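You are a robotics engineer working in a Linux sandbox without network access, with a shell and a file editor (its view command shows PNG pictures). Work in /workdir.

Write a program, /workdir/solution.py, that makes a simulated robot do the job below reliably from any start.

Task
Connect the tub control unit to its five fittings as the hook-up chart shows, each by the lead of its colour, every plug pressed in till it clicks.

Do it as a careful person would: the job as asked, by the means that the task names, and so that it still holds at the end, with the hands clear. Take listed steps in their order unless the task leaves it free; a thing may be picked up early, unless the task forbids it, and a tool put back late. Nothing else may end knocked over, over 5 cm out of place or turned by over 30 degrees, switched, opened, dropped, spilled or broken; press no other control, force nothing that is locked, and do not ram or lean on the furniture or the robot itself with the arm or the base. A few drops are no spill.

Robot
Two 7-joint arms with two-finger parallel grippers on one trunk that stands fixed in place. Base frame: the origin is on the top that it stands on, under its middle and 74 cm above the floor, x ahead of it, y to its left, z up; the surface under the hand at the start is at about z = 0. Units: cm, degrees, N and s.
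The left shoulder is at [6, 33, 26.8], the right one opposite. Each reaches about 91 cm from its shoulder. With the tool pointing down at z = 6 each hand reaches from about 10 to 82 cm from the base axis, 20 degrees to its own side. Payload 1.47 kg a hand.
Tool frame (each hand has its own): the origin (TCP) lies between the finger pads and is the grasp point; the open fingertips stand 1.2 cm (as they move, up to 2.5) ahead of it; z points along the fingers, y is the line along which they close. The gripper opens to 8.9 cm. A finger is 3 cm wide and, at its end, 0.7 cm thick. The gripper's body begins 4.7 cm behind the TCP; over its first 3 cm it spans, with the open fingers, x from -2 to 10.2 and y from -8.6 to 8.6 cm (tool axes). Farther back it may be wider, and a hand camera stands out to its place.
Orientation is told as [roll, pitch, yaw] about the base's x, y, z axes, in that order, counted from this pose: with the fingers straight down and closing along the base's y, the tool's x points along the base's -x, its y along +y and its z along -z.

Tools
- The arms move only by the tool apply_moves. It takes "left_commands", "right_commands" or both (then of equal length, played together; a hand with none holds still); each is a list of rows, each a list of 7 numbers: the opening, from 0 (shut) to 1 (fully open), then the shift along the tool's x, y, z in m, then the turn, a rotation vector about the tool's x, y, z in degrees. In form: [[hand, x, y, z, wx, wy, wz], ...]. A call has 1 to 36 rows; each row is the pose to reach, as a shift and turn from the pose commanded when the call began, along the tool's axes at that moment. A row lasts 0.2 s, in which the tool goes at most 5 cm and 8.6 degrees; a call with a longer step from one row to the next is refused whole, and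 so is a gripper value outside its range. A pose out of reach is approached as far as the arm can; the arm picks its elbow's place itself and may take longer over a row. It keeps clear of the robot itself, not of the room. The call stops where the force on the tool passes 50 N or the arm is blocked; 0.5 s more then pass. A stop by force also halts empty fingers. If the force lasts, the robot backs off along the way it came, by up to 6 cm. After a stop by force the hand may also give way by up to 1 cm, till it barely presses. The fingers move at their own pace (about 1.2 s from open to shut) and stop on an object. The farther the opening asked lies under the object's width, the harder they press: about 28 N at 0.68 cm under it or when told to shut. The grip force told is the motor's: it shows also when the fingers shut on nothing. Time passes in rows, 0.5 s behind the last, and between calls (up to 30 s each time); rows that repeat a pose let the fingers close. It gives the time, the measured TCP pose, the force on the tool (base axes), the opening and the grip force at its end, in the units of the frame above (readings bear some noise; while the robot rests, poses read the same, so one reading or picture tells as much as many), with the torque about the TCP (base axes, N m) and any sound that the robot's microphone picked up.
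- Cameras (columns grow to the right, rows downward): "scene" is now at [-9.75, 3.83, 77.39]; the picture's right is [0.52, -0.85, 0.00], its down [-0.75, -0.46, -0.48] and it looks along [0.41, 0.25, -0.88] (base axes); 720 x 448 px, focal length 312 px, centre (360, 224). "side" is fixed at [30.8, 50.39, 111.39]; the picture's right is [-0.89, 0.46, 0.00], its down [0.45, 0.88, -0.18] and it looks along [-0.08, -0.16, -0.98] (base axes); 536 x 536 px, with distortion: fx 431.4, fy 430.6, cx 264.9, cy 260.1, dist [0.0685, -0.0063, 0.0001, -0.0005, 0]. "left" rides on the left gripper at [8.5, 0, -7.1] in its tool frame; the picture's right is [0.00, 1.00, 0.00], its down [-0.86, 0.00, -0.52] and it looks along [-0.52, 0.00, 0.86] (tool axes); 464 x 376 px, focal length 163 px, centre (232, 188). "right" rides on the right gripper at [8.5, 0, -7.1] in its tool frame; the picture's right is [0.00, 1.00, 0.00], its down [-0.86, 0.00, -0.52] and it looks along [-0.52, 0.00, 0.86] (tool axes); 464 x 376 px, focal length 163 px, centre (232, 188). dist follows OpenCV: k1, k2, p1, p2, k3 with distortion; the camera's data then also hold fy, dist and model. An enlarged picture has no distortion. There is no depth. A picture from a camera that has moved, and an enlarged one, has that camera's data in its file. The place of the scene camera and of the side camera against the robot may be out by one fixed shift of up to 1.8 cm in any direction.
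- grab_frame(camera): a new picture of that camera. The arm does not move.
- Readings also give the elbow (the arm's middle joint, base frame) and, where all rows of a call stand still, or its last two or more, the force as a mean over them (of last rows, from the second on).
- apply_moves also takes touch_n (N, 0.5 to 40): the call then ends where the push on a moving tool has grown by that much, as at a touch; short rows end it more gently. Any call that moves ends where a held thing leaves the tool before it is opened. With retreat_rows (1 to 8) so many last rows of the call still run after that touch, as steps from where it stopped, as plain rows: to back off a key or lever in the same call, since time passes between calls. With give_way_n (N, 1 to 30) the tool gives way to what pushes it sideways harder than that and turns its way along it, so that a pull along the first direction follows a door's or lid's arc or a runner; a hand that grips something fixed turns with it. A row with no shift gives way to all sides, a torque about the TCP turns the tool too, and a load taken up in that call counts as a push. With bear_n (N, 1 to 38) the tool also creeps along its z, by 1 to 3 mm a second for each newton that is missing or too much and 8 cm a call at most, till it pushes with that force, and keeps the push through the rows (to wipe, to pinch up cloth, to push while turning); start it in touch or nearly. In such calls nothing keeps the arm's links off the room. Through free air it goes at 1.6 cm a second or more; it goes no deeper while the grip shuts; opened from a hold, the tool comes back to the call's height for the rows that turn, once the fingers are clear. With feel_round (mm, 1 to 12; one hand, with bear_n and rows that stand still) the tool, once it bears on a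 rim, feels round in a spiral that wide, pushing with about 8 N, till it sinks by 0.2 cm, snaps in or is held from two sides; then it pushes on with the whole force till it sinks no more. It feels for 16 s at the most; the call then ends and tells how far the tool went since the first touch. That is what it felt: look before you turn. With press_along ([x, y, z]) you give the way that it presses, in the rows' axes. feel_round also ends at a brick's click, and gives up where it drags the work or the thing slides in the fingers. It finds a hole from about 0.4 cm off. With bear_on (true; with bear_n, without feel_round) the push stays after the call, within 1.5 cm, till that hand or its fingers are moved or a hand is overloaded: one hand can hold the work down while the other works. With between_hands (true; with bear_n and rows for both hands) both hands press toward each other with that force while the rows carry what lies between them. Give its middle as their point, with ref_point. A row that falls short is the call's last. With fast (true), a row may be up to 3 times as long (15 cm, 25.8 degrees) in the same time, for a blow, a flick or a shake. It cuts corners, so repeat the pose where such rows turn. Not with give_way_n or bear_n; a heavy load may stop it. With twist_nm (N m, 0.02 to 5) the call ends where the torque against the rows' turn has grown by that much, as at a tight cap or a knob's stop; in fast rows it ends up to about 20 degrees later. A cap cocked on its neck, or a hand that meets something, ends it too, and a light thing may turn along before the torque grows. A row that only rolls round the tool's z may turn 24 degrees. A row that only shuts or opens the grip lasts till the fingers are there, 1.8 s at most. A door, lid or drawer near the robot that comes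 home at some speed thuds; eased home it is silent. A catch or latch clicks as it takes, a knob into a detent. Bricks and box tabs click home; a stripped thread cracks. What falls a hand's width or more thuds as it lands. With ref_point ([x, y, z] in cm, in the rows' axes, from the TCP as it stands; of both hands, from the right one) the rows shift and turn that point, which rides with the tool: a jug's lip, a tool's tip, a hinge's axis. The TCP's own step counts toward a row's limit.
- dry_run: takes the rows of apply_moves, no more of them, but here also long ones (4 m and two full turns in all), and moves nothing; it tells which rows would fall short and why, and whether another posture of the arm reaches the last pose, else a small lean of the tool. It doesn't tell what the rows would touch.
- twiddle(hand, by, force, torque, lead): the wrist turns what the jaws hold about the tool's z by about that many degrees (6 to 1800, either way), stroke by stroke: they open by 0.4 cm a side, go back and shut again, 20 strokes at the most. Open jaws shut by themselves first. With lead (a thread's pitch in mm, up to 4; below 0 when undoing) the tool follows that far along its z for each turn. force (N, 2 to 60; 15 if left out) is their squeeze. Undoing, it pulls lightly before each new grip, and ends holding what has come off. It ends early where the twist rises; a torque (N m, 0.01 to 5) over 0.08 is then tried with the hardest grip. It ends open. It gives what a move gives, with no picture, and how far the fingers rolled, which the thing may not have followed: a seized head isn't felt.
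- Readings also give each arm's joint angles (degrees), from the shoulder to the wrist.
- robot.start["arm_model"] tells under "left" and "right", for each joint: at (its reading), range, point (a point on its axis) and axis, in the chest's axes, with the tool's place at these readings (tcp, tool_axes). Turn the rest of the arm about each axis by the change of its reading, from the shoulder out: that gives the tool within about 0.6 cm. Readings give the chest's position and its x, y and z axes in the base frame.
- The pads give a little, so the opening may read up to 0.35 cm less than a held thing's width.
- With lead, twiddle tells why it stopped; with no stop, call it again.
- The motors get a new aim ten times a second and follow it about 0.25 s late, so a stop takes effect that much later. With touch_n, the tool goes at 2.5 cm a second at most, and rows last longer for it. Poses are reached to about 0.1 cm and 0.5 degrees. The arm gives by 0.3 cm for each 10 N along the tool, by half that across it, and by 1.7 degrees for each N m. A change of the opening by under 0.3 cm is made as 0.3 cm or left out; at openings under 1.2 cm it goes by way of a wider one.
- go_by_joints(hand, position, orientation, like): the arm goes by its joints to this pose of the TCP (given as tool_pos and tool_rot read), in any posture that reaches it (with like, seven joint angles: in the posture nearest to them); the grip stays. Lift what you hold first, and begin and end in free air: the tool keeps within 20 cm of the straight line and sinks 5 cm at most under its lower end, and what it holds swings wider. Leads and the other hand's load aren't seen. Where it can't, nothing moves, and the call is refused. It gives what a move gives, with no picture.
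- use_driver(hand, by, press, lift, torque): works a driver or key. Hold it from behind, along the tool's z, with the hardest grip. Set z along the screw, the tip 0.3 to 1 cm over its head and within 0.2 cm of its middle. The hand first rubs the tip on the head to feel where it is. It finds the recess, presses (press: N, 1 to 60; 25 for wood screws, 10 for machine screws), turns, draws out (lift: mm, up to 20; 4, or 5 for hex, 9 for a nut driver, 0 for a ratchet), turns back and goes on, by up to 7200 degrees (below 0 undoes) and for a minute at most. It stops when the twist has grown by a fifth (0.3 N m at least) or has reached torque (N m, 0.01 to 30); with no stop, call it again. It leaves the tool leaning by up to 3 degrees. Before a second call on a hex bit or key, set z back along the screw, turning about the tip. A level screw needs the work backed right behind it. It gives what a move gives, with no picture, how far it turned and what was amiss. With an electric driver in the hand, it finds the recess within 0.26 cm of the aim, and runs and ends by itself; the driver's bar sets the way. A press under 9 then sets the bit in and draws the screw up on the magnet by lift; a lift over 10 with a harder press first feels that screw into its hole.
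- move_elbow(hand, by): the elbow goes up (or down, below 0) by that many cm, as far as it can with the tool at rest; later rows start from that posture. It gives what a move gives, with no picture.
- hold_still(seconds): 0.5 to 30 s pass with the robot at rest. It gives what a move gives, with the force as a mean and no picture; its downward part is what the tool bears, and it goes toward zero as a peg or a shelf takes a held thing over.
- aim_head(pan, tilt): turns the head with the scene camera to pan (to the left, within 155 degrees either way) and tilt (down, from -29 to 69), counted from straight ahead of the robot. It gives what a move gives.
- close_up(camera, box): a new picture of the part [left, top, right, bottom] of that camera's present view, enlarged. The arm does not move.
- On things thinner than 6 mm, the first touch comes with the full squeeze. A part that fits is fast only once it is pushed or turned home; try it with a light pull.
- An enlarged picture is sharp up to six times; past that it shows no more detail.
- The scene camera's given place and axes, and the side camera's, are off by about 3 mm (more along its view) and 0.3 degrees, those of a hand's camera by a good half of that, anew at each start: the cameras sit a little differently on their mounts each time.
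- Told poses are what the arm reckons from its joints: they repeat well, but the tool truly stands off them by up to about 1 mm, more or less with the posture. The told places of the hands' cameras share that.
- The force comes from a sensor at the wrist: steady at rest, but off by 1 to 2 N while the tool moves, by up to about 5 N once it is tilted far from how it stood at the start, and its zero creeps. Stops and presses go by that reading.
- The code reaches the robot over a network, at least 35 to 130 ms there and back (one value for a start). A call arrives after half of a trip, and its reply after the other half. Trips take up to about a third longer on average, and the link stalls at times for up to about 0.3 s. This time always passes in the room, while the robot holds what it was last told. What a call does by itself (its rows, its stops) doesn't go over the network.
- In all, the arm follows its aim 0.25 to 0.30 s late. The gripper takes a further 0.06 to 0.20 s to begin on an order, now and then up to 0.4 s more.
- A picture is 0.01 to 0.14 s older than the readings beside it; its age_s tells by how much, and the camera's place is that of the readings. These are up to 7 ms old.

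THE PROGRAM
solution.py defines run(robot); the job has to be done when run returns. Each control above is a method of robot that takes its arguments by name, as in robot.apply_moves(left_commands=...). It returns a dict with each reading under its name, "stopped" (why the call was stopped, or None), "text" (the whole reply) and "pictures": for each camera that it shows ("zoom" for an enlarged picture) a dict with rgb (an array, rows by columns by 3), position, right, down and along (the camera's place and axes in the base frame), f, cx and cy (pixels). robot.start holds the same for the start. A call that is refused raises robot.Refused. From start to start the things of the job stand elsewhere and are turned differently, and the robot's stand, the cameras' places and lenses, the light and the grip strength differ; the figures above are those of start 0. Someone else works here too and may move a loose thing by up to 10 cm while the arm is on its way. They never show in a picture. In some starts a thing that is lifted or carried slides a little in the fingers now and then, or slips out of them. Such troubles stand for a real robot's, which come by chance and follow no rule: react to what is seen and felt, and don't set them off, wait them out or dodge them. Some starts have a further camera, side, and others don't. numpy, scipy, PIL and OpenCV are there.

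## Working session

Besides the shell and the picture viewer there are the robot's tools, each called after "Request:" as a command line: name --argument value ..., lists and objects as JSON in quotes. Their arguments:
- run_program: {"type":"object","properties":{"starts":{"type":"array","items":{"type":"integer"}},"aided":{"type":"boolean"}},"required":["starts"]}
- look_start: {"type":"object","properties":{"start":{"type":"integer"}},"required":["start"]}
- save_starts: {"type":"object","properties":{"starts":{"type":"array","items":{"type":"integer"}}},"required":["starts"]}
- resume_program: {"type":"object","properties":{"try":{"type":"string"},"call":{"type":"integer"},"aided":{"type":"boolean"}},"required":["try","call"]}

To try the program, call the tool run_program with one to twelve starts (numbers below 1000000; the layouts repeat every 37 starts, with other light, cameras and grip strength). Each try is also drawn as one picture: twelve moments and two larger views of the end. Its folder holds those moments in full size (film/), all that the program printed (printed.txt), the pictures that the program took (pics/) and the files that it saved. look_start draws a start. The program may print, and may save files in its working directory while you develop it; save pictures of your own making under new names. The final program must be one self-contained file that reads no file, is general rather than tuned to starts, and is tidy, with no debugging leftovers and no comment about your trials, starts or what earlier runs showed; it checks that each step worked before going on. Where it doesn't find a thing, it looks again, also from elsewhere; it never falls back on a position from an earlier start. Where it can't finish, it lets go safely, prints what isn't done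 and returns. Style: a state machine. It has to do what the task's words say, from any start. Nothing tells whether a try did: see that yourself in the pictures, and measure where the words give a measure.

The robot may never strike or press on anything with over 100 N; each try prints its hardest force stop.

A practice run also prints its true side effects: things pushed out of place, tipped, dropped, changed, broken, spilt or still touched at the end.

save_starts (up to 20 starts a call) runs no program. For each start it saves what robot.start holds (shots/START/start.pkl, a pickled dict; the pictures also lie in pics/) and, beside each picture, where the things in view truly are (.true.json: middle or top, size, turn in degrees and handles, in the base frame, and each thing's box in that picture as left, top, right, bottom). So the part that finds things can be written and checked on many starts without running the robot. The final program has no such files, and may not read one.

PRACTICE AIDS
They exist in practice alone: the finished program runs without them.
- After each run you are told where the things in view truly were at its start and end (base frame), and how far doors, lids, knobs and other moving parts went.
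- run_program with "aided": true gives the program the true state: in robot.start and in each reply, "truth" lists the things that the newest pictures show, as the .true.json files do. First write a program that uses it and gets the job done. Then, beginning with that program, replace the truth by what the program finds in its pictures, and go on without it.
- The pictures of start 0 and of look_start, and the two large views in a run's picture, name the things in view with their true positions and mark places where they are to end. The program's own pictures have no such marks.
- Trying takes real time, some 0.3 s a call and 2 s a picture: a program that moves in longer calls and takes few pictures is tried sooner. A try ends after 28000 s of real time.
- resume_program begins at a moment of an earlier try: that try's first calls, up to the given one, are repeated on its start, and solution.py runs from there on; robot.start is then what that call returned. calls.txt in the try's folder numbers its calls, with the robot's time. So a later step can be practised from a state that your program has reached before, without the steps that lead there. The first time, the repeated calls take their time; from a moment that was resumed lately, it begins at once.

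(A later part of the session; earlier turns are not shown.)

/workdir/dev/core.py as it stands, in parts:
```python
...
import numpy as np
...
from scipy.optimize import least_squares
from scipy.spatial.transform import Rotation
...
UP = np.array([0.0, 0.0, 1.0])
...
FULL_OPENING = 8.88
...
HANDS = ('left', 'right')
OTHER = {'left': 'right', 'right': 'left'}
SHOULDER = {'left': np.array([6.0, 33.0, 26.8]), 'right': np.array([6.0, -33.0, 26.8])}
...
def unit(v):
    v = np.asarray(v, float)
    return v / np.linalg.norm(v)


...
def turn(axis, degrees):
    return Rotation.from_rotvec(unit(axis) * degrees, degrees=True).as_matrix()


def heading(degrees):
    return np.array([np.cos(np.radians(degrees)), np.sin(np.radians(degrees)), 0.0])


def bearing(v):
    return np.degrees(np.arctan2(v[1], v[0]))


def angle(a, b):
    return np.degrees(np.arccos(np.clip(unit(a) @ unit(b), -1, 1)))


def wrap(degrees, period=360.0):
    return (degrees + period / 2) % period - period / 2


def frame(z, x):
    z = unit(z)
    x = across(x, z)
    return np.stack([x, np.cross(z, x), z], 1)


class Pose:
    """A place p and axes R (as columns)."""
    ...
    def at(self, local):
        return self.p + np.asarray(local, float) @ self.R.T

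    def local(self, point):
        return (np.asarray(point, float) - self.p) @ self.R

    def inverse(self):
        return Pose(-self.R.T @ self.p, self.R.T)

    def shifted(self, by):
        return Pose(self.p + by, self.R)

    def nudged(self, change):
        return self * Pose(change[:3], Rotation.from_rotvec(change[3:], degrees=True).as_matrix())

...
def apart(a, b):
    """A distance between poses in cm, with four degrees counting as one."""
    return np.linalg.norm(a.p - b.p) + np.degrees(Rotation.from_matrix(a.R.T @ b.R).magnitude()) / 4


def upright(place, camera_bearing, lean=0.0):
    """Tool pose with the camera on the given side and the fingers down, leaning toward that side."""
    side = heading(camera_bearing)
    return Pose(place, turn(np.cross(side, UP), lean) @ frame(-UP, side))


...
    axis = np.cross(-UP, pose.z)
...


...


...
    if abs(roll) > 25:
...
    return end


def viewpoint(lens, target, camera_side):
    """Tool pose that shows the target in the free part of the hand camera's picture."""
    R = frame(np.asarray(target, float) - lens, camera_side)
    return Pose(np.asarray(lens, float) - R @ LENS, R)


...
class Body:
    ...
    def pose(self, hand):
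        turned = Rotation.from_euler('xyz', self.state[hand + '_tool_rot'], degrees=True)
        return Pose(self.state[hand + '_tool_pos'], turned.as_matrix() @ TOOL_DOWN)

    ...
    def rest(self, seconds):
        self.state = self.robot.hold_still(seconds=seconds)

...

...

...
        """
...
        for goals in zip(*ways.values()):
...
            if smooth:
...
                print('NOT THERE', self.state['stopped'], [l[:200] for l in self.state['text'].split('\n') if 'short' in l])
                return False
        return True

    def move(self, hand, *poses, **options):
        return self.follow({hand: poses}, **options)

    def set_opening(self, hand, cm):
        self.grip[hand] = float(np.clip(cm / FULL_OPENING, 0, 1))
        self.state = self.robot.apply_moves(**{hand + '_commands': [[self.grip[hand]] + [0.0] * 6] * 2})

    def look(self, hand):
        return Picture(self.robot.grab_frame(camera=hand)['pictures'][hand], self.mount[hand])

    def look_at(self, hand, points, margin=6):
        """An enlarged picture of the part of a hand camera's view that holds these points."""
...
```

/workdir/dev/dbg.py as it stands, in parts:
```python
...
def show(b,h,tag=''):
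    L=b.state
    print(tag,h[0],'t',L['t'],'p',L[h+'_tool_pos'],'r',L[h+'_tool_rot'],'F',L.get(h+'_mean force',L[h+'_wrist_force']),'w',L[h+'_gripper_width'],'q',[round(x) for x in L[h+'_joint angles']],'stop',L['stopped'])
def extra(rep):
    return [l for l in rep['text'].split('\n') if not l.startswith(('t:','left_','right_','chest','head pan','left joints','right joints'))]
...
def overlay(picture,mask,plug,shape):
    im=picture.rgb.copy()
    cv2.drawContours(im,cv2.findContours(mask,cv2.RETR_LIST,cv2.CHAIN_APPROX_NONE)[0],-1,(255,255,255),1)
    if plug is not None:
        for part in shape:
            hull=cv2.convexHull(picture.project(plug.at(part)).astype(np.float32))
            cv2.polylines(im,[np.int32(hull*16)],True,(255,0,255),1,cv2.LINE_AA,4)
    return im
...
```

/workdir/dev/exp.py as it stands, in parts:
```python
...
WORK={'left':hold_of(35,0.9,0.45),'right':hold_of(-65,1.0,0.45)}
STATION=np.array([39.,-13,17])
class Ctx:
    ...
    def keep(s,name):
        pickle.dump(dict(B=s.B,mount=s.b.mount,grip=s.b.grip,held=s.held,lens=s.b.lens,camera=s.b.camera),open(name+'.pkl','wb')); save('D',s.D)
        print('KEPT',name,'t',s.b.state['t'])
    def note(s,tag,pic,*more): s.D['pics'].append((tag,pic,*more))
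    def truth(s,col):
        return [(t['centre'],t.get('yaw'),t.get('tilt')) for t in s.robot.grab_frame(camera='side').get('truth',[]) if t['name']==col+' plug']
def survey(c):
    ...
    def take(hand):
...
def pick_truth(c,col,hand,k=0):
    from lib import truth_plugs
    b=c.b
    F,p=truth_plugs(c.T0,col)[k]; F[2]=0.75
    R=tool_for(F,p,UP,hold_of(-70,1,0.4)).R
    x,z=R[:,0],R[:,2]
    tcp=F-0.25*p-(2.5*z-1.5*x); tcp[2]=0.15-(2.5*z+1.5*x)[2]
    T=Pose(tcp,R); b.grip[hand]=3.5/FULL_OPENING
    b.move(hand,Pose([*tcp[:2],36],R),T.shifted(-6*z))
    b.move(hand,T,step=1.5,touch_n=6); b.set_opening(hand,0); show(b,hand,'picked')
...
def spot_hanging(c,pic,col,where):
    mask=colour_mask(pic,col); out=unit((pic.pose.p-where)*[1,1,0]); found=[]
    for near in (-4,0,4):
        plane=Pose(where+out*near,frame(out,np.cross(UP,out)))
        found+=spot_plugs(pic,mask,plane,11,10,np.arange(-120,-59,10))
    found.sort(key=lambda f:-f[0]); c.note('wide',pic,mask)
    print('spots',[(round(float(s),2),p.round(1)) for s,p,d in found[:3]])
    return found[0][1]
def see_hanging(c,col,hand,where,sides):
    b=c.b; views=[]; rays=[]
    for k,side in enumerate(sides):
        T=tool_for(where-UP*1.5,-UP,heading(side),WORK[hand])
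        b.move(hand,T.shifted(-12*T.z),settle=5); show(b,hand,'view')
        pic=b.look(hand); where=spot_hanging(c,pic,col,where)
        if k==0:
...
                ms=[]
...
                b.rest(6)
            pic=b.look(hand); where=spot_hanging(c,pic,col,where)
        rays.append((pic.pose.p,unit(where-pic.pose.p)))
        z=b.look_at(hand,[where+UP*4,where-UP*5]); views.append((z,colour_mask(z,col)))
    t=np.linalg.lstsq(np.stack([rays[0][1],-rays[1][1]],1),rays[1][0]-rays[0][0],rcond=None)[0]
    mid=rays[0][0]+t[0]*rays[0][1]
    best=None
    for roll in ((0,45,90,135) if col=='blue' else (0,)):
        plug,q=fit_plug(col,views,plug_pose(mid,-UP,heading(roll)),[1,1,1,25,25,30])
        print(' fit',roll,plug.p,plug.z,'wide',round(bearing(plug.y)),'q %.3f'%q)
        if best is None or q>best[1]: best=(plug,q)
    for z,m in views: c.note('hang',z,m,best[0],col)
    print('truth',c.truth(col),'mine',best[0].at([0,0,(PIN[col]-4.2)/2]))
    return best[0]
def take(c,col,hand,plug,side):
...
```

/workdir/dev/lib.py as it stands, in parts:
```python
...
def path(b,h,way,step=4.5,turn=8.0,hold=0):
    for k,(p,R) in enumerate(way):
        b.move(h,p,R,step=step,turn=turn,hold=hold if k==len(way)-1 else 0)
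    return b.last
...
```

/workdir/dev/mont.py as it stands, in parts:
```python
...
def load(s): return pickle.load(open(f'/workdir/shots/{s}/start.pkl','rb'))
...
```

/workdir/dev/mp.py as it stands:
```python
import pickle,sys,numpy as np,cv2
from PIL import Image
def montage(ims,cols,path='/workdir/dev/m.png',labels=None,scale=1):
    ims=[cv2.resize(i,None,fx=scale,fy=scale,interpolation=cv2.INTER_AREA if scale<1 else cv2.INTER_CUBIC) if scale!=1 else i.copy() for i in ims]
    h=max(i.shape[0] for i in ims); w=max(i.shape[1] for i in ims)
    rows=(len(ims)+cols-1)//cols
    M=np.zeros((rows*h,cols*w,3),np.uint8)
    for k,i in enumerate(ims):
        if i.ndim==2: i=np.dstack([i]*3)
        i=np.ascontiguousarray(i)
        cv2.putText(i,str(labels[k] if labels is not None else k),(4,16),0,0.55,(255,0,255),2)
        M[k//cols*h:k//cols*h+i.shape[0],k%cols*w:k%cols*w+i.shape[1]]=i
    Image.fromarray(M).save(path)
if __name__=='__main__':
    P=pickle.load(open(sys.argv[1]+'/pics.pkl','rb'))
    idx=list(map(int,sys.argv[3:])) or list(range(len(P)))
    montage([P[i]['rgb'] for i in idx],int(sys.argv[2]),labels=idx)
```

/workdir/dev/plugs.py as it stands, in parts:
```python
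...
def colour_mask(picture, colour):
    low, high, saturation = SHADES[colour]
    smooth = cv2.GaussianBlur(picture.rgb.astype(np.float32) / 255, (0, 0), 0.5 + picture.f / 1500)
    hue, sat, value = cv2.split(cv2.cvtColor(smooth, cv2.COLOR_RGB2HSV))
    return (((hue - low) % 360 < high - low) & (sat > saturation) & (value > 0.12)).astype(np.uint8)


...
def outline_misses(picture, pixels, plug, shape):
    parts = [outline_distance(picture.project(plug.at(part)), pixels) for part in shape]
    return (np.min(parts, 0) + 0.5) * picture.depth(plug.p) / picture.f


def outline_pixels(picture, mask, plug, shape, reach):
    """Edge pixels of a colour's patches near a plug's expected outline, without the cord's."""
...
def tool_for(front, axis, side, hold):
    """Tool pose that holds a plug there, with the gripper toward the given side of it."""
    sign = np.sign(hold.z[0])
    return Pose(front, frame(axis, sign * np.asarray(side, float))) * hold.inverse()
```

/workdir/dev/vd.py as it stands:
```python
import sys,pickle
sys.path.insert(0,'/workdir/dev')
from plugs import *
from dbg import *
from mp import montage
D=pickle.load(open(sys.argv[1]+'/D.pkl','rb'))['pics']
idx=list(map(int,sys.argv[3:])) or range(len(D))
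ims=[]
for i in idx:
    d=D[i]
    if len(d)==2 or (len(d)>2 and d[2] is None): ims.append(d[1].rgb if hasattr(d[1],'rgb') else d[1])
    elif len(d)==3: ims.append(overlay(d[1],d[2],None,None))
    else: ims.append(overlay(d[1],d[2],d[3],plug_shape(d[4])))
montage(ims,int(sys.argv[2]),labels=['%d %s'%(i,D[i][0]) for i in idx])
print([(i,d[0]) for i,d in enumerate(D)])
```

Request:
resume_program --try "014_start0" --call 30 --aided true

```text
start 0: the program ran to its end; ended at 89 s after 35 calls; force stops 0; side effects: ctl blue lead a is still touched; picture: runs/016_start0/film.png
truly, at the start (base frame, cm): red lead middle [47.4, 72.2, 0.3]; red plug middle [41.7, 63.5, 0.7], turned 166.0 degrees; red plug middle [48.2, 61.8, 0.7], turned 166.0 degrees; blue lead middle [33.0, 69.2, 0.3]; blue plug middle [30.0, 59.0, 0.8], turned -178.0 degrees; blue plug middle [36.8, 59.3, 0.8], turned -178.0 degrees; yellow lead middle [15.7, 67.5, 0.3]; yellow plug middle [8.6, 59.8, 0.7], turned 156.0 degrees; yellow plug middle [14.8, 57.1, 0.7], turned 156.0 degrees; green lead middle [16.9, -4.7, 0.3]; green plug middle [10.9, 5.1, 0.8], turned 14.0 degrees; green plug middle [17.5, 6.8, 0.8], turned 14.0 degrees; orange lead middle [42.8, -7.1, 0.3]; orange plug middle [40.3, 4.0, 0.8], turned -4.0 degrees; orange plug middle [47.1, 3.5, 0.8], turned -4.0 degrees; hook-up chart middle [60.0, 30.8, 13.4], turned -97.0 degrees
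truly, at the end (base frame, cm): red lead middle [47.4, 72.2, 0.3]; red plug middle [41.7, 63.5, 0.7], turned 166.0 degrees; red plug middle [48.2, 61.8, 0.7], turned 166.0 degrees; blue lead middle [39.9, -12.7, 32.7]; blue plug middle [36.8, -6.8, 43.3], turned 20.0 degrees; blue plug middle [38.5, -13.6, 15.2], turned -173.0 degrees; yellow lead middle [15.7, 67.5, 0.3]; yellow plug middle [8.6, 59.8, 0.7], turned 156.0 degrees; yellow plug middle [14.8, 57.1, 0.7], turned 156.0 degrees; green lead middle [16.9, -4.7, 0.3]; green plug middle [10.9, 5.1, 0.8], turned 14.0 degrees; green plug middle [17.5, 6.8, 0.8], turned 14.0 degrees; orange lead middle [42.8, -7.1, 0.3]; orange plug middle [40.3, 4.0, 0.8], turned -4.0 degrees; orange plug middle [47.1, 3.5, 0.8], turned -4.0 degrees
dict_keys(['stopped', 'text', 'taken', 'truth', 'pictures']) taken
57.6 [([37.2, -9.9, 15.2], -176.0, 12)]
57.6 [([38.8, -15.2, 15.3], -172.0, 3)]
57.6 [([39.8, -17.3, 15.7], -170.0, 6)]
57.6 [([38.5, -12.6, 15.1], -172.0, 6)]
62.2 [([38.0, -13.5, 15.2], -173.0, 5)]
62.2 [([39.2, -16.4, 15.5], -171.0, 5)]
62.2 [([39.1, -14.2, 15.2], -171.0, 3)]
62.2 [([38.0, -11.0, 15.1], -174.0, 9)]
66.7 [([38.6, -15.3, 15.4], -172.0, 4)]
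66.7 [([39.0, -15.0, 15.3], -172.0, 3)]
66.7 [([38.5, -12.2, 15.1], -173.0, 6)]
66.7 [([38.0, -12.1, 15.1], -174.0, 7)]
71.1 [([38.7, -15.1, 15.3], -172.0, 4)]
71.1 [([38.6, -13.2, 15.1], -173.0, 5)]
71.1 [([38.3, -12.3, 15.1], -173.0, 6)]
71.1 [([38.4, -13.8, 15.2], -172.0, 4)]
75.7 [([38.5, -13.6, 15.2], -173.0, 4)]
75.7 [([38.5, -13.6, 15.2], -173.0, 4)]
75.7 [([38.5, -13.6, 15.2], -173.0, 4)]
75.7 [([38.5, -13.6, 15.2], -173.0, 4)]
80.1 [([38.5, -13.6, 15.2], -173.0, 4)]
80.1 [([38.5, -13.6, 15.2], -173.0, 4)]
80.1 [([38.5, -13.6, 15.2], -173.0, 4)]
80.1 [([38.5, -13.6, 15.2], -173.0, 4)]
84.6 [([38.5, -13.6, 15.2], -173.0, 4)]
84.6 [([38.5, -13.6, 15.2], -173.0, 4)]
84.6 [([38.5, -13.6, 15.2], -173.0, 4)]
84.6 [([38.5, -13.6, 15.2], -173.0, 4)]
```

```bash
cd /workdir; python3 - <<'EOF'
s=open('/workdir/dev/core.py').read()
a=s.index("def tilt_of(pose)"); b=s.index("def viewpoint(")
s=s[:a]+'''def figures_of(pose):
    """A tool pose as six figures: its place, the least turn from straight down, the camera's bearing."""
    axis = np.cross(-UP, pose.z)
    tilt = axis / max(np.linalg.norm(axis), 1e-9) * angle(-UP, pose.z)
    return np.array([*pose.p, *tilt[:2], bearing(Rotation.from_rotvec(-tilt, degrees=True).apply(pose.x))])


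def pose_of(figures):
    tilt = Rotation.from_rotvec([*figures[3:5], 0], degrees=True).as_matrix()
    return Pose(figures[:3], tilt @ upright(figures[:3], figures[5]).R)


def figures_toward(hand, start, goal):
    """The goal's figures, such that the camera doesn't turn past the shoulder, where the wrist ends."""
    end = figures_of(goal)
    out_start, out_end = (bearing(figures[:3] - SHOULDER[hand]) for figures in (start, end))
    roll = wrap(end[5] - start[5])
    if abs(roll) > 25:
        roll = wrap(end[5] - out_end) - wrap(start[5] - out_start) + wrap(out_end - out_start)
    end[5] = start[5] + roll
    return end


'''+s[b:]
a=s.index("    def follow("); b=s.index("    def move(self")
s=s[:a]+'''    def follow(self, ways, step=4.0, swing=8.0, settle=2, smooth=False, **options):
        """Takes each hand through its list of poses, all in step. False if it didn't get there.

        Smooth moves are averaged over the period of a hanging lead, so that it hardly swings.
        """
        track = [np.array([figures_of(self.pose(hand)) for hand in ways])]
        for goals in zip(*ways.values()):
            start = track[-1]
            leg = np.array([figures_toward(*args) for args in zip(ways, start, goals)]) - start
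            turned = np.linalg.norm(leg[:, 3:5], axis=1) + np.abs(leg[:, 5])
            count = int(np.ceil(max(np.linalg.norm(leg[:, :3], axis=1).max() / step, turned.max() / swing, 0.5)))
            track += [start + leg * row / count for row in range(1, count + 1)]
        calls = int(np.ceil((len(track) - 1) / min(24, 168 // swing)))
        for rows in np.array_split(np.arange(1, len(track)), calls):
            part = np.array(track[rows[0] - 1:rows[-1] + 1])
            if smooth:
                part = np.pad(part, ((7, 8), (0, 0), (0, 0)), 'edge')
                part = np.concatenate([part[:1], sliding_window_view(part, 9, 0) @ SWING_FILTER])
            part = np.pad(part, ((0, settle if rows[-1] == len(track) - 1 else 0), (0, 0), (0, 0)), 'edge')[:37]
            poses = {hand: [pose_of(figures) for figures in part[:, k]] for k, hand in enumerate(ways)}
            self.state = self.robot.apply_moves(**options, **{
                hand + '_commands': self.rows(hand, poses[hand][0], poses[hand][1:]) for hand in ways})
            if self.state['stopped'] or any(apart(self.pose(hand), poses[hand][-1]) > 1.5 for hand in ways):
                print('NOT THERE', self.state['stopped'], [l[:200] for l in self.state['text'].split('\\n') if 'short' in l])
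                return False
        return True

'''+s[b:]
s=s.replace("from scipy.optimize","from numpy.lib.stride_tricks import sliding_window_view\nfrom scipy.optimize")
s=s.replace("HANDS = (","SWING_FILTER = np.convolve(np.ones(5), np.ones(5)) / 25\nHANDS = (")
open('/workdir/dev/core.py','w').write(s)
s=open('/workdir/dev/exp.py').read()
s=s.replace('''        pic=b.look(hand); where=spot_hanging(c,pic,col,where)
''','''        pic=b.look(hand); where=spot_hanging(c,pic,col,where)
        if k==0:
            for wait in range(10):
                ms=[]
                for j in range(3):
                    ms.append(colour_mask(b.look_at(hand,[where+UP*4,where-UP*5]),col)); time.sleep(0.15)
                same=np.min(ms,0).sum()/max(np.max(ms,0).sum(),1); print('still',b.state['t'],round(same,3))
                if same>0.93: break
                b.rest(6)
            pic=b.look(hand); where=spot_hanging(c,pic,col,where)
''')
s=s.replace("b.move(hand,T.shifted([0,0,15]),step=2); b.move(hand,Pose([*tcp[:2],45],R),step=3)","b.move(hand,Pose([*tcp[:2],45],R),step=2.5,smooth=True)")
s=s.replace("return [(t['centre'],t.get('yaw'),t.get('tilt')) for t in s.b.state.get('truth',[])","return [(t['centre'],t.get('yaw'),t.get('tilt')) for t in s.robot.grab_frame(camera='side').get('truth',[])")
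open('/workdir/dev/exp.py','w').write(s)
EOF
cat > solution.py <<'EOF'
import sys
sys.path.insert(0,'/workdir/dev')
from exp import *
def run(robot):
    c=Ctx(robot,'/workdir/runs/013_start0/s1.pkl'); b=c.b; c.T0=pickle.load(open('/workdir/dev/t0.pkl','rb'))
    try:
        pick_truth(c,'blue','left')
        b.move('right',upright([35,-35,28],90,45))
        H=STATION-heading(-70)*7
        b.move('left',upright([34,55,54],30,15),upright([35,15,54],-30,15),upright(H+UP*30,-70,15),smooth=True); show(b,'left','hold')
        c.keep('s2')
        plug=see_hanging(c,'blue','right',STATION,(-50,-100))
        take(c,'blue','right',plug,-75)
        c.keep('s3')
        b.follow({'left':[b.pose('left').shifted([0,2,-5]),upright([35,3,35],-40,20)],'right':[b.pose('right').shifted([0,-2,2]),upright([38,-17,40],105,65)]})
        show(b,'left','swap');show(b,'right','swap'); c.note('scene',robot.grab_frame(camera='side')['pictures']['side']['rgb'])
        b.set_opening('left',6)
        b.move('left',upright([38,12,40],0,0))
        b.move('right',upright(STATION-heading(-35)*7+UP*30,-35,0),smooth=True); show(b,'right','hold')
        plug=see_hanging(c,'blue','left',STATION,(85,30))
        take(c,'blue','left',plug,55)
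        c.keep('s4')
        L=tool_for(np.array([35,7,27.]),-UP,heading(10),WORK['left']); R=tool_for(np.array([36,-12,27.]),-UP,heading(-85),WORK['right'])
        b.follow({'left':[b.pose('left').shifted([1,6,3]),L],'right':[b.pose('right').shifted([0,-4,-5]),R]})
        show(b,'left','form');show(b,'right','form')
        c.note('R',b.look('right')); c.note('L',b.look('left'))
        P=b.pose('left')*c.held['left']; z=b.look_at('right',[P.at([0,0,3]),P.at([0,0,-5])],5); c.note('cross',z,colour_mask(z,'blue'),P,'blue')
        c.note('side',robot.grab_frame(camera='side')['pictures']['side']['rgb'])
    finally:
        c.keep('s5')
EOF
```

```text
(no output)
```

Request:
resume_program --try "013_start0" --call 20 --aided true

```text
start 0: the program ran to its end; ended at 131 s after 60 calls; force stops 0; side effects: ctl blue lead a is still touched; ctl blue lead b is still touched; picture: runs/017_start0/film.png
truly, at the start (base frame, cm): red lead middle [47.4, 72.2, 0.3]; red plug middle [41.7, 63.5, 0.7], turned 166.0 degrees; red plug middle [48.2, 61.8, 0.7], turned 166.0 degrees; blue lead middle [33.0, 69.2, 0.3]; blue plug middle [30.0, 59.0, 0.8], turned -178.0 degrees; blue plug middle [36.8, 59.3, 0.8], turned -178.0 degrees; yellow lead middle [15.7, 67.5, 0.3]; yellow plug middle [8.6, 59.8, 0.7], turned 156.0 degrees; yellow plug middle [14.8, 57.1, 0.7], turned 156.0 degrees; green lead middle [16.9, -4.7, 0.3]; green plug middle [10.9, 5.1, 0.8], turned 14.0 degrees; green plug middle [17.5, 6.8, 0.8], turned 14.0 degrees; orange lead middle [42.8, -7.1, 0.3]; orange plug middle [40.3, 4.0, 0.8], turned -4.0 degrees; orange plug middle [47.1, 3.5, 0.8], turned -4.0 degrees; hook-up chart middle [60.0, 30.8, 13.4], turned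 -97.0 degrees
truly, at the end (base frame, cm): red lead middle [47.4, 72.2, 0.3]; red plug middle [41.7, 63.5, 0.7], turned 166.0 degrees; red plug middle [48.2, 61.8, 0.7], turned 166.0 degrees; blue lead middle [35.0, -1.8, 30.4]; blue plug middle [34.8, 7.0, 28.4], turned -170.0 degrees; blue plug middle [36.0, -12.0, 28.3], turned -175.0 degrees; yellow lead middle [15.7, 67.5, 0.3]; yellow plug middle [8.6, 59.8, 0.7], turned 156.0 degrees; yellow plug middle [14.8, 57.1, 0.7], turned 156.0 degrees; green lead middle [16.9, -4.7, 0.3]; green plug middle [10.9, 5.1, 0.8], turned 14.0 degrees; green plug middle [17.5, 6.8, 0.8], turned 14.0 degrees; orange lead middle [42.8, -7.1, 0.3]; orange plug middle [40.3, 4.0, 0.8], turned -4.0 degrees; orange plug middle [47.1, 3.5, 0.8], turned -4.0 degrees; hook-up chart middle [60.0, 30.8, 13.4], turned -97.0 degrees
.897
 fit 135 [ 38.33 -13.97  15.23] [-0.04 -0.03 -1.  ] wide 157 q 0.853
truth [([36.6, -6.9, 44.4], 20.0, 55), ([38.4, -13.8, 16.4], -173.0, 4)] mine [ 38.34 -13.79  16.6 ]
at plug r t 71.8 p [38.55, -14.74, 18.03] r [-9.8, 68.6, -88.6] F [0.08, 0.32, -0.13] w 5.0 q [92, -16, -95, 143, 55, 70, -135] stop None
taken r t 73.8 p [38.56, -14.74, 18.03] r [-9.7, 68.6, -88.5] F [0.06, 0.13, -0.22] w 1.68 q [92, -16, -95, 143, 55, 70, -135] stop None
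KEPT s3 t 73.8
swap l t 76.5 p [35.05, 3.02, 34.97] r [0.0, 20.0, 139.8] F [-0.09, -0.07, 0.0] w 1.68 q [-15, -44, 44, 127, 37, 69, -23] stop None
swap r t 76.5 p [37.97, -16.99, 40.0] r [0.4, 64.7, -74.7] F [-0.16, 0.08, 0.01] w 1.68 q [54, -32, -50, 127, 40, 84, -102] stop None
hold r t 91.1 p [33.19, -8.97, 47.01] r [-0.1, -0.1, 145.2] F [-0.23, -0.07, -0.3] w 1.68 q [25, -16, 13, 93, 4, 103, 72] stop None
view l t 95.9 p [39.69, -5.65, 28.69] r [-0.1, -34.9, -95.0] F [-0.2, -0.37, 0.27] w 6.0 q [-50, -36, 72, 120, 71, 77, 84] stop None
spots [(0.99, array([ 36.5, -12.8,  18.2])), (0.85, array([37.5, -8.8, 20.8])), (0.77, array([ 35.5, -16.7,  15.6]))]
still 95.9 0.0
still 103.5 0.432
still 110.9 0.994
spots [(0.99, array([36.6, -8.7, 19.4])), (0.86, array([ 35.4, -12.5,  16.4])), (0.67, array([ 34.5, -16.4,  12.8]))]
view l t 115.8 p [42.95, -4.96, 31.04] r [0.1, -34.9, -149.4] F [-0.4, -0.33, -0.19] w 6.0 q [-106, -36, 115, 76, 57, 112, 47] stop None
spots [(0.96, array([ 37.5, -10.3,  18.8])), (0.94, array([ 34.3, -12.7,  15.9])), (0.8, array([40.8, -8. , 21.9]))]
 fit 0 [ 35.46 -11.18  16.01] [-0.16  0.38 -0.91] wide 32 q 0.926
 fit 45 [ 35.69 -11.03  16.12] [-0.1   0.44 -0.89] wide 62 q 0.845
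 fit 90 [ 35.51 -11.12  16.03] [-0.15  0.4  -0.9 ] wide 135 q 0.918
 fit 135 [ 35.48 -11.21  15.98] [-0.15  0.38 -0.91] wide 149 q 0.913
truth [([35.7, -11.7, 17.2], -151.0, 25), ([32.3, -8.4, 45.5], 55.0, 66)] mine [ 35.7  -11.74  17.33]
at plug l t 121.6 p [36.45, -12.16, 19.05] r [-27.7, -27.7, -132.7] F [-0.38, -0.16, -0.53] w 5.0 q [-103, -89, 64, 65, 117, 151, 66] stop None
taken l t 123.5 p [36.45, -12.16, 19.05] r [-27.7, -27.7, -132.5] F [-0.34, -0.08, -0.5] w 1.48 q [-103, -89, 64, 65, 116, 151, 66] stop None
KEPT s4 t 123.5
form l t 131.0 p [35.44, 7.09, 30.32] r [0.1, -35.1, -169.9] F [-0.37, -0.06, -0.58] w 1.48 q [-100, -81, 56, 91, 68, 158, -15] stop None
form r t 131.0 p [36.11, -12.9, 29.91] r [-0.1, 64.9, -85.2] F [0.0, -0.01, -0.28] w 1.68 q [66, -52, -56, 152, 29, 49, -95] stop None
KEPT s5 t 131.0
```

```bash
cd /workdir; head -16 runs/017_start0/printed.txt; python3 dev/vd.py runs/017_start0 4 3 4 6 7 11 12 13 14 15 16 17 18
```

```text
picked l t 38.2 p [29.96, 60.0, 3.09] r [0.3, -20.1, -88.1] F [-0.34, -0.22, 0.31] w 1.72 q [-57, 13, 3, 137, 16, 47, 25] stop None
hold l t 57.4 p [36.5, -6.42, 46.95] r [0.1, 14.9, 110.1] F [-0.09, -0.18, -0.33] w 1.72 q [-22, -8, 65, 84, 14, 86, -26] stop None
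KEPT s2 t 57.4
view r t 61.2 p [46.56, -22.03, 23.43] r [0.0, 65.0, -50.1] F [0.26, 0.1, -0.2] w 8.88 q [122, -44, -114, 100, 15, 95, -120] stop None
spots [(0.95, array([ 38.2, -13.7,  15.9])), (0.78, array([ 41. , -16.5,  21.1])), (0.73, array([ 35.4, -10.8,  10.4]))]
still 61.2 0.994
spots [(0.96, array([ 38.2, -13.7,  15.9])), (0.79, array([ 40.9, -16.6,  21. ])), (0.73, array([ 35.5, -10.7,  10.3]))]
view r t 66.8 p [36.14, -25.32, 22.35] r [-0.4, 65.0, -100.1] F [-0.11, 0.17, -0.1] w 8.88 q [31, -39, -54, 158, 40, 61, -119] stop None
spots [(0.97, array([ 38.4, -13.7,  15.9])), (0.85, array([ 37.7, -17.7,  20.8])), (0.75, array([39. , -9.8, 10.6]))]
 fit 0 [ 38.26 -13.69  15.02] [-0.06  0.05 -1.  ] wide 3 q 0.896
 fit 45 [ 38.34 -13.97  15.23] [-0.04 -0.04 -1.  ] wide 56 q 0.836
 fit 90 [ 38.25 -13.71  15.15] [-0.07  0.05 -1.  ] wide 100 q 0.897
 fit 135 [ 38.33 -13.97  15.23] [-0.04 -0.03 -1.  ] wide 157 q 0.853
truth [([36.6, -6.9, 44.4], 20.0, 55), ([38.4, -13.8, 16.4], -173.0, 4)] mine [ 38.34 -13.79  16.6 ]
at plug r t 71.8 p [38.55, -14.74, 18.03] r [-9.8, 68.6, -88.6] F [0.08, 0.32, -0.13] w 5.0 q [92, -16, -95, 143, 55, 70, -135] stop None
taken r t 73.8 p [38.56, -14.74, 18.03] r [-9.7, 68.6, -88.5] F [0.06, 0.13, -0.22] w 1.68 q [92, -16, -95, 143, 55, 70, -135] stop None
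[(0, 'wide'), (1, 'wide'), (2, 'wide'), (3, 'hang'), (4, 'hang'), (5, 'pre'), (6, 'held'), (7, 'scene'), (8, 'wide'), (9, 'wide'), (10, 'wide'), (11, 'hang'), (12, 'hang'), (13, 'pre'), (14, 'held'), (15, 'R'), (16, 'L'), (17, 'cross'), (18, 'side')]
```

View /workdir/dev/m.png

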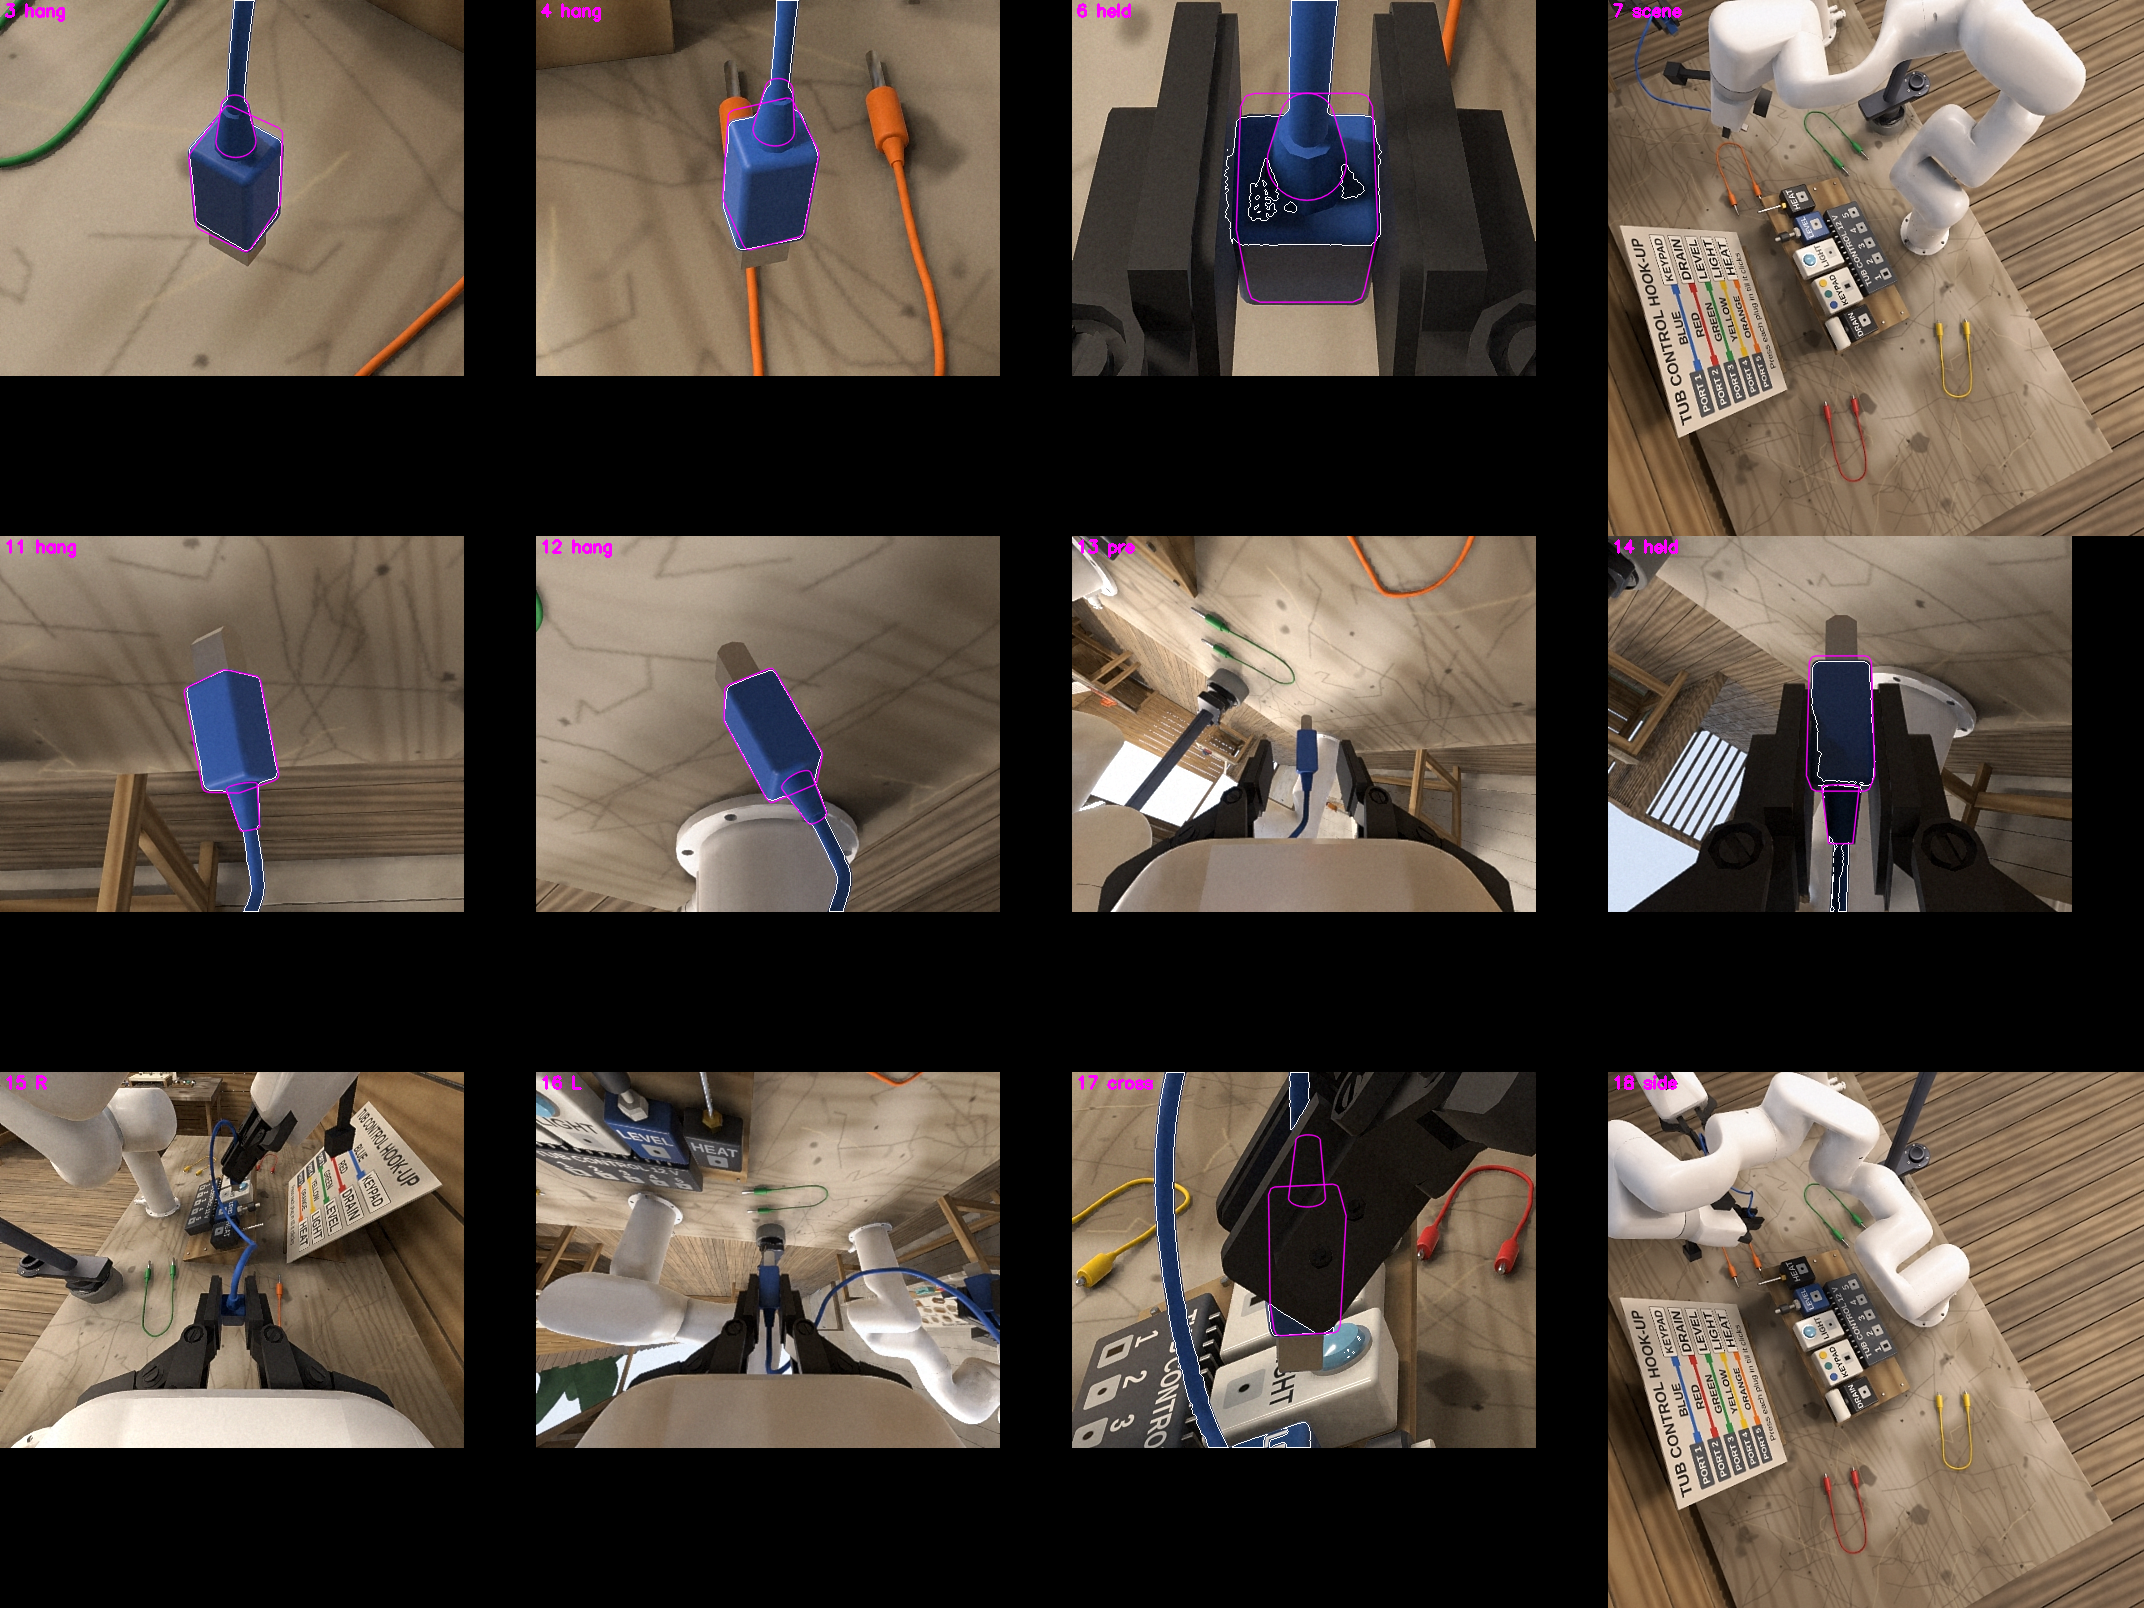

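```bash
cd /workdir; cat > dev/cal.py <<'EOF'
import sys,pickle
sys.path.insert(0,'/workdir/dev')
from plugs import *
from dbg import *
from mp import montage
def shape_of(col,d):
    ring = np.array([heading(a) for a in range(0, 360, 10)])
    a,b,L,edge,r1,r2,Lb=d
    if col=='blue':
        core = np.array([[x * (a - edge), y * (b - edge), z] for x in (-1, 1) for y in (-1, 1) for z in (-edge, edge - L)])
        ball = np.array([unit(v) for v in np.indices((3, 3, 3)).reshape(3, -1).T - 1 if v.any()])
        body = (core[:, None] + edge * ball).reshape(-1, 3)
    else:
        body = np.concatenate([ring * radius - UP * back for radius, back in ((a-edge, 0), (a, edge), (a, L - edge), (a-edge, L))])
    return body, np.concatenate([ring * r1 - UP * L, ring * r2 - UP * (L + Lb)])
def calibrate(sets,col):
    d=np.array([.75,.85 if col=='blue' else .75,3,.16,.43,.27,1.2]); d0=d.copy(); ch=np.zeros((len(sets),6))
    for reach in (0.3,0.15,0.1):
        E=[[(p,outline_pixels(p,m,g.nudged(ch[k]),shape_of(col,d),reach)) for p,m in views] for k,(g,views) in enumerate(sets)]
        def res(x):
            sh=shape_of(col,x[:7]); out=[(x[:7]-d0)*0.3,x[7:]*0.001]
            for k,(g,_) in enumerate(sets):
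                for p,px in E[k]:
                    m=outline_misses(p,px,g.nudged(x[7+6*k:13+6*k]),sh)/0.03; out.append(np.sign(m)*np.sqrt(np.log1p(m*m)*10/len(px)))
            return np.concatenate(out)
        r=least_squares(res,np.r_[d,ch.ravel()],x_scale=np.r_[np.ones(7)*.1,np.tile([.1,.1,.1,3,3,3],len(sets))]); d=r.x[:7]; ch=r.x[7:].reshape(-1,6)
        print(col,d.round(3),round(r.cost,2))
    return d,[g.nudged(c) for (g,_),c in zip(sets,ch)]
if __name__=='__main__':
    D=pickle.load(open('runs/017_start0/D.pkl','rb'))['pics']
    sets=[(D[3][3],[D[3][1:3],D[4][1:3]]),(D[11][3]*Pose([0,0,0],turn(UP,0)),[D[11][1:3],D[12][1:3]])]
    d,P=calibrate(sets,'blue')
    for p in P: print(p.p,p.z,bearing(p.y))
    montage([overlay(D[i][1],D[i][2],P[k],shape_of('blue',d))[30:330,100:360] for k,i in ((0,3),(0,4),(1,11),(1,12))],4,scale=1.4)
EOF
python3 dev/cal.py
```

```text
blue [0.82 0.75 3.   0.21 0.49 0.14 1.87] 8.08
blue [0.82 0.75 3.01 0.2  0.47 0.13 2.08] 8.71
blue [0.82 0.75 3.01 0.2  0.47 0.12 2.2 ] 8.75
[ 38.23 -13.76  15.05] [-0.07  0.04 -1.  ] 97.57508542847776
[ 35.5  -11.13  16.01] [-0.15  0.39 -0.91] 35.812343937291566
```

View /workdir/dev/m.png

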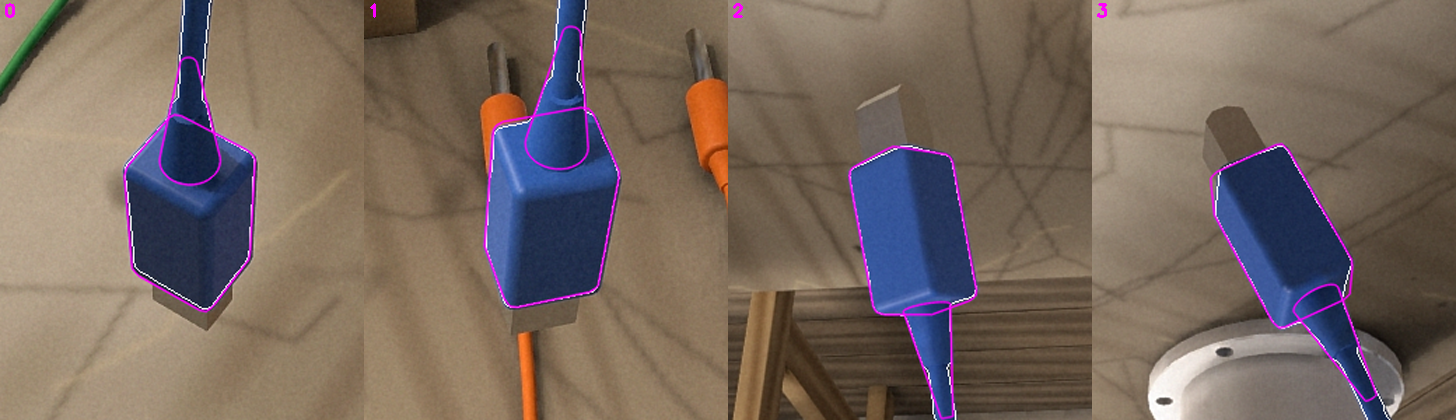

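```bash
cd /workdir; tail -8 runs/017_start0/calls.txt
```

```text
73 123.5 s apply_moves
74 123.6 s close_up
75 127.3 s apply_moves
76 131.0 s apply_moves
77 131.1 s grab_frame
78 131.2 s grab_frame
79 131.3 s close_up
80 131.4 s grab_frame
```

```bash
cd /workdir; sed -i 's/sets=\[(D\[3\]\[3\],/sets=[(D[3][3]*Pose([0,0,0],turn(UP,90)),/' dev/cal.py; sed -i 's/(x\[:7\]-d0)\*0.3/(x[:7]-d0)*[.3,.3,.3,.3,.3,.3,30]/' dev/cal.py; python3 dev/cal.py
cat >> dev/exp.py <<'EOF'
def sound(rep): return [l[:260] for l in extra(rep)]
def at_socket(c,hand,name,col,e,height):
    """tool pose with the plug's front face that high over the socket"""
    B=c.B; S=B.at([*SOCKETS[name],0]); H=c.held[hand]
    nominal=tool_for(S+B.z*height,-B.z,B.R@heading(e),WORK[hand])
    return nominal*WORK[hand]*Pose([0,0,0],np.eye(3))*(Pose(H.p,frame(H.z,WORK[hand].x))).inverse()
EOF
cat > solution.py <<'EOF'
import sys
sys.path.insert(0,'/workdir/dev')
from exp import *
def run(robot):
    c=Ctx(robot,'/workdir/runs/017_start0/s5.pkl'); b=c.b; B=c.B
    b.state=robot.hold_still(seconds=0.5)
    try:
        print(b.state['left_elbow'])
        b.state=robot.move_elbow(hand='left',by=30); show(b,'left','elbow'); print(b.state['left_elbow'],sound(b.state))
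        R=lambda p: tool_for(np.array(p,float),-UP,heading(-70),WORK['right'])
        b.follow({'left':[tool_for(np.array([33,35,27.]),-UP,heading(0),WORK['left']),at_socket(c,'left',1,'blue',90,8),at_socket(c,'left',1,'blue',90,2.3)],
                  'right':[R([34,15,27]),R([27,18,20]),R([26,18,18])]},settle=4)
        show(b,'left','hover');show(b,'right','hover'); print(b.state['left_elbow'],b.state['right_elbow'])
        S=B.at([*SOCKETS[1],0]); P=b.pose('left')*c.held['left']
        for h in HANDS:
            c.note(h,b.look(h)); z=b.look_at(h,[P.at([0,0,3]),P.at([0,0,-4])],5); c.note('cross',z,colour_mask(z,'blue'),P,'blue')
        c.keep('s6')
        r=b.move('left',at_socket(c,'left',1,'blue',90,0.5),step=0.2,touch_n=4); show(b,'left','touch'); print(sound(b.state), B.local((b.pose('left')*c.held['left']).p))
        b.state=robot.apply_moves(left_commands=[[0.]*7]*10,bear_n=20,feel_round=4,press_along=[float(v) for v in c.held['left'].z])
        show(b,'left','feel'); print(sound(b.state), B.local((b.pose('left')*c.held['left']).p))
        P=b.pose('left')*c.held['left']
        for h in HANDS:
            z=b.look_at(h,[P.at([0,0,3]),P.at([0,0,-4])],5); c.note('cross',z,colour_mask(z,'blue'),P,'blue')
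        print(c.truth('blue'))
    finally:
        c.keep('s7')
EOF
```

```text
blue [0.75 0.84 3.03 0.24 0.47 0.28 1.21] 9.28
blue [0.75 0.83 3.02 0.23 0.47 0.28 1.21] 6.84
blue [0.75 0.83 3.01 0.21 0.47 0.28 1.21] 6.02
[ 38.23 -13.77  15.06] [-0.07  0.04 -1.  ] 7.6520941500671835
[ 35.49 -11.14  16.01] [-0.16  0.39 -0.91] 28.642933187141562
```

Request:
resume_program --try "017_start0" --call 76 --aided true

```text
start 0: the program ran to its end; ended at 146 s after 12 calls; force stops 0; side effects: ctl blue lead a is still touched; ctl blue lead b is still touched; picture: runs/018_start0/film.png
truly, at the start (base frame, cm): red lead middle [47.4, 72.2, 0.3]; red plug middle [41.7, 63.5, 0.7], turned 166.0 degrees; red plug middle [48.2, 61.8, 0.7], turned 166.0 degrees; blue lead middle [33.0, 69.2, 0.3]; blue plug middle [30.0, 59.0, 0.8], turned -178.0 degrees; blue plug middle [36.8, 59.3, 0.8], turned -178.0 degrees; yellow lead middle [15.7, 67.5, 0.3]; yellow plug middle [8.6, 59.8, 0.7], turned 156.0 degrees; yellow plug middle [14.8, 57.1, 0.7], turned 156.0 degrees; green lead middle [16.9, -4.7, 0.3]; green plug middle [10.9, 5.1, 0.8], turned 14.0 degrees; green plug middle [17.5, 6.8, 0.8], turned 14.0 degrees; orange lead middle [42.8, -7.1, 0.3]; orange plug middle [40.3, 4.0, 0.8], turned -4.0 degrees; orange plug middle [47.1, 3.5, 0.8], turned -4.0 degrees; hook-up chart middle [60.0, 30.8, 13.4], turned -97.0 degrees
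truly, at the end (base frame, cm): red lead middle [47.4, 72.2, 0.3]; red plug middle [41.7, 63.5, 0.7], turned 166.0 degrees; red plug middle [48.2, 61.8, 0.7], turned 166.0 degrees; blue lead middle [21.9, 28.6, 16.6]; blue plug middle [19.9, 38.8, 7.1], turned 179.0 degrees; blue plug middle [26.1, 18.0, 19.3], turned -160.0 degrees; yellow lead middle [15.7, 67.5, 0.3]; yellow plug middle [8.6, 59.8, 0.7], turned 156.0 degrees; yellow plug middle [14.8, 57.1, 0.7], turned 156.0 degrees; green lead middle [16.9, -4.7, 0.3]; green plug middle [10.9, 5.1, 0.8], turned 14.0 degrees; green plug middle [17.5, 6.8, 0.8], turned 14.0 degrees; orange lead middle [42.8, -7.1, 0.3]; orange plug middle [40.3, 4.0, 0.8], turned -4.0 degrees; orange plug middle [47.1, 3.5, 0.8], turned -4.0 degrees; hook-up chart middle [60.0, 30.8, 13.4], turned -97.0 degrees
[15.22, 5.79, 34.5]
elbow l t 134.0 p [35.48, 7.06, 30.32] r [0.2, -34.8, -170.0] F [-0.2, 0.1, -0.7] w 1.48 q [-85, -14, 104, 100, 30, 108, 28] stop None
[10.32, 24.1, 54.9] ['left hand out of reach, approached as far as the arm can: row 1']
hover l t 138.9 p [18.57, 38.76, 10.8] r [0.1, -10.2, -180.0] F [0.33, 0.03, -0.7] w 1.52 q [-42, -68, 29, 179, 22, 77, -39] stop None
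hover r t 138.9 p [26.43, 17.1, 20.98] r [-0.1, 65.2, -70.2] F [-0.25, 0.12, -0.41] w 1.68 q [154, -44, -89, 135, 62, 10, -121] stop None
[-11.28, 14.3, 42.18] [26.68, -37.3, 47.81]
KEPT s6 t 138.9
NOT THERE stopped in row 8 (left hand): the force on the tool changed by as much as was asked; the commanded pose now lies on the row's line, as far along as the tool got []
touch l t 141.6 p [19.1, 38.8, 9.83] r [0.1, -10.2, -180.0] F [-0.4, 0.1, 0.1] w 1.52 q [-39, -63, 27, 179, 20, 72, -36] stop stopped in row 8 (left hand): the force on the tool changed by as much as was asked; the commanded pose now lies on the row's line, as far along as the tool got
["stopped in row 8 (left hand): the force on the tool changed by as much as was asked; the commanded pose now lies on the row's line, as far along as the tool got"] [-8.82 -0.01  1.26]
feel l t 145.9 p [19.68, 38.83, 9.19] r [0.0, -11.4, 179.7] F [-4.37, -0.79, 6.39] w 1.52 q [-39, -57, 29, 178, 21, 68, -35] stop stopped in row 10 (left hand): it sank and bears again, or is held from two sides; the commanded pose is now the measured one
['the left tool went since the first touch: [0.56, 0.0, -0.65]', 'stopped in row 10 (left hand): it sank and bears again, or is held from two sides; the commanded pose is now the measured one'] [-8.85  0.18  0.45]
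[([19.9, 38.8, 7.1], 180.0, 22), ([26.1, 18.0, 19.3], -160.0, 4)]
KEPT s7 t 145.9
```

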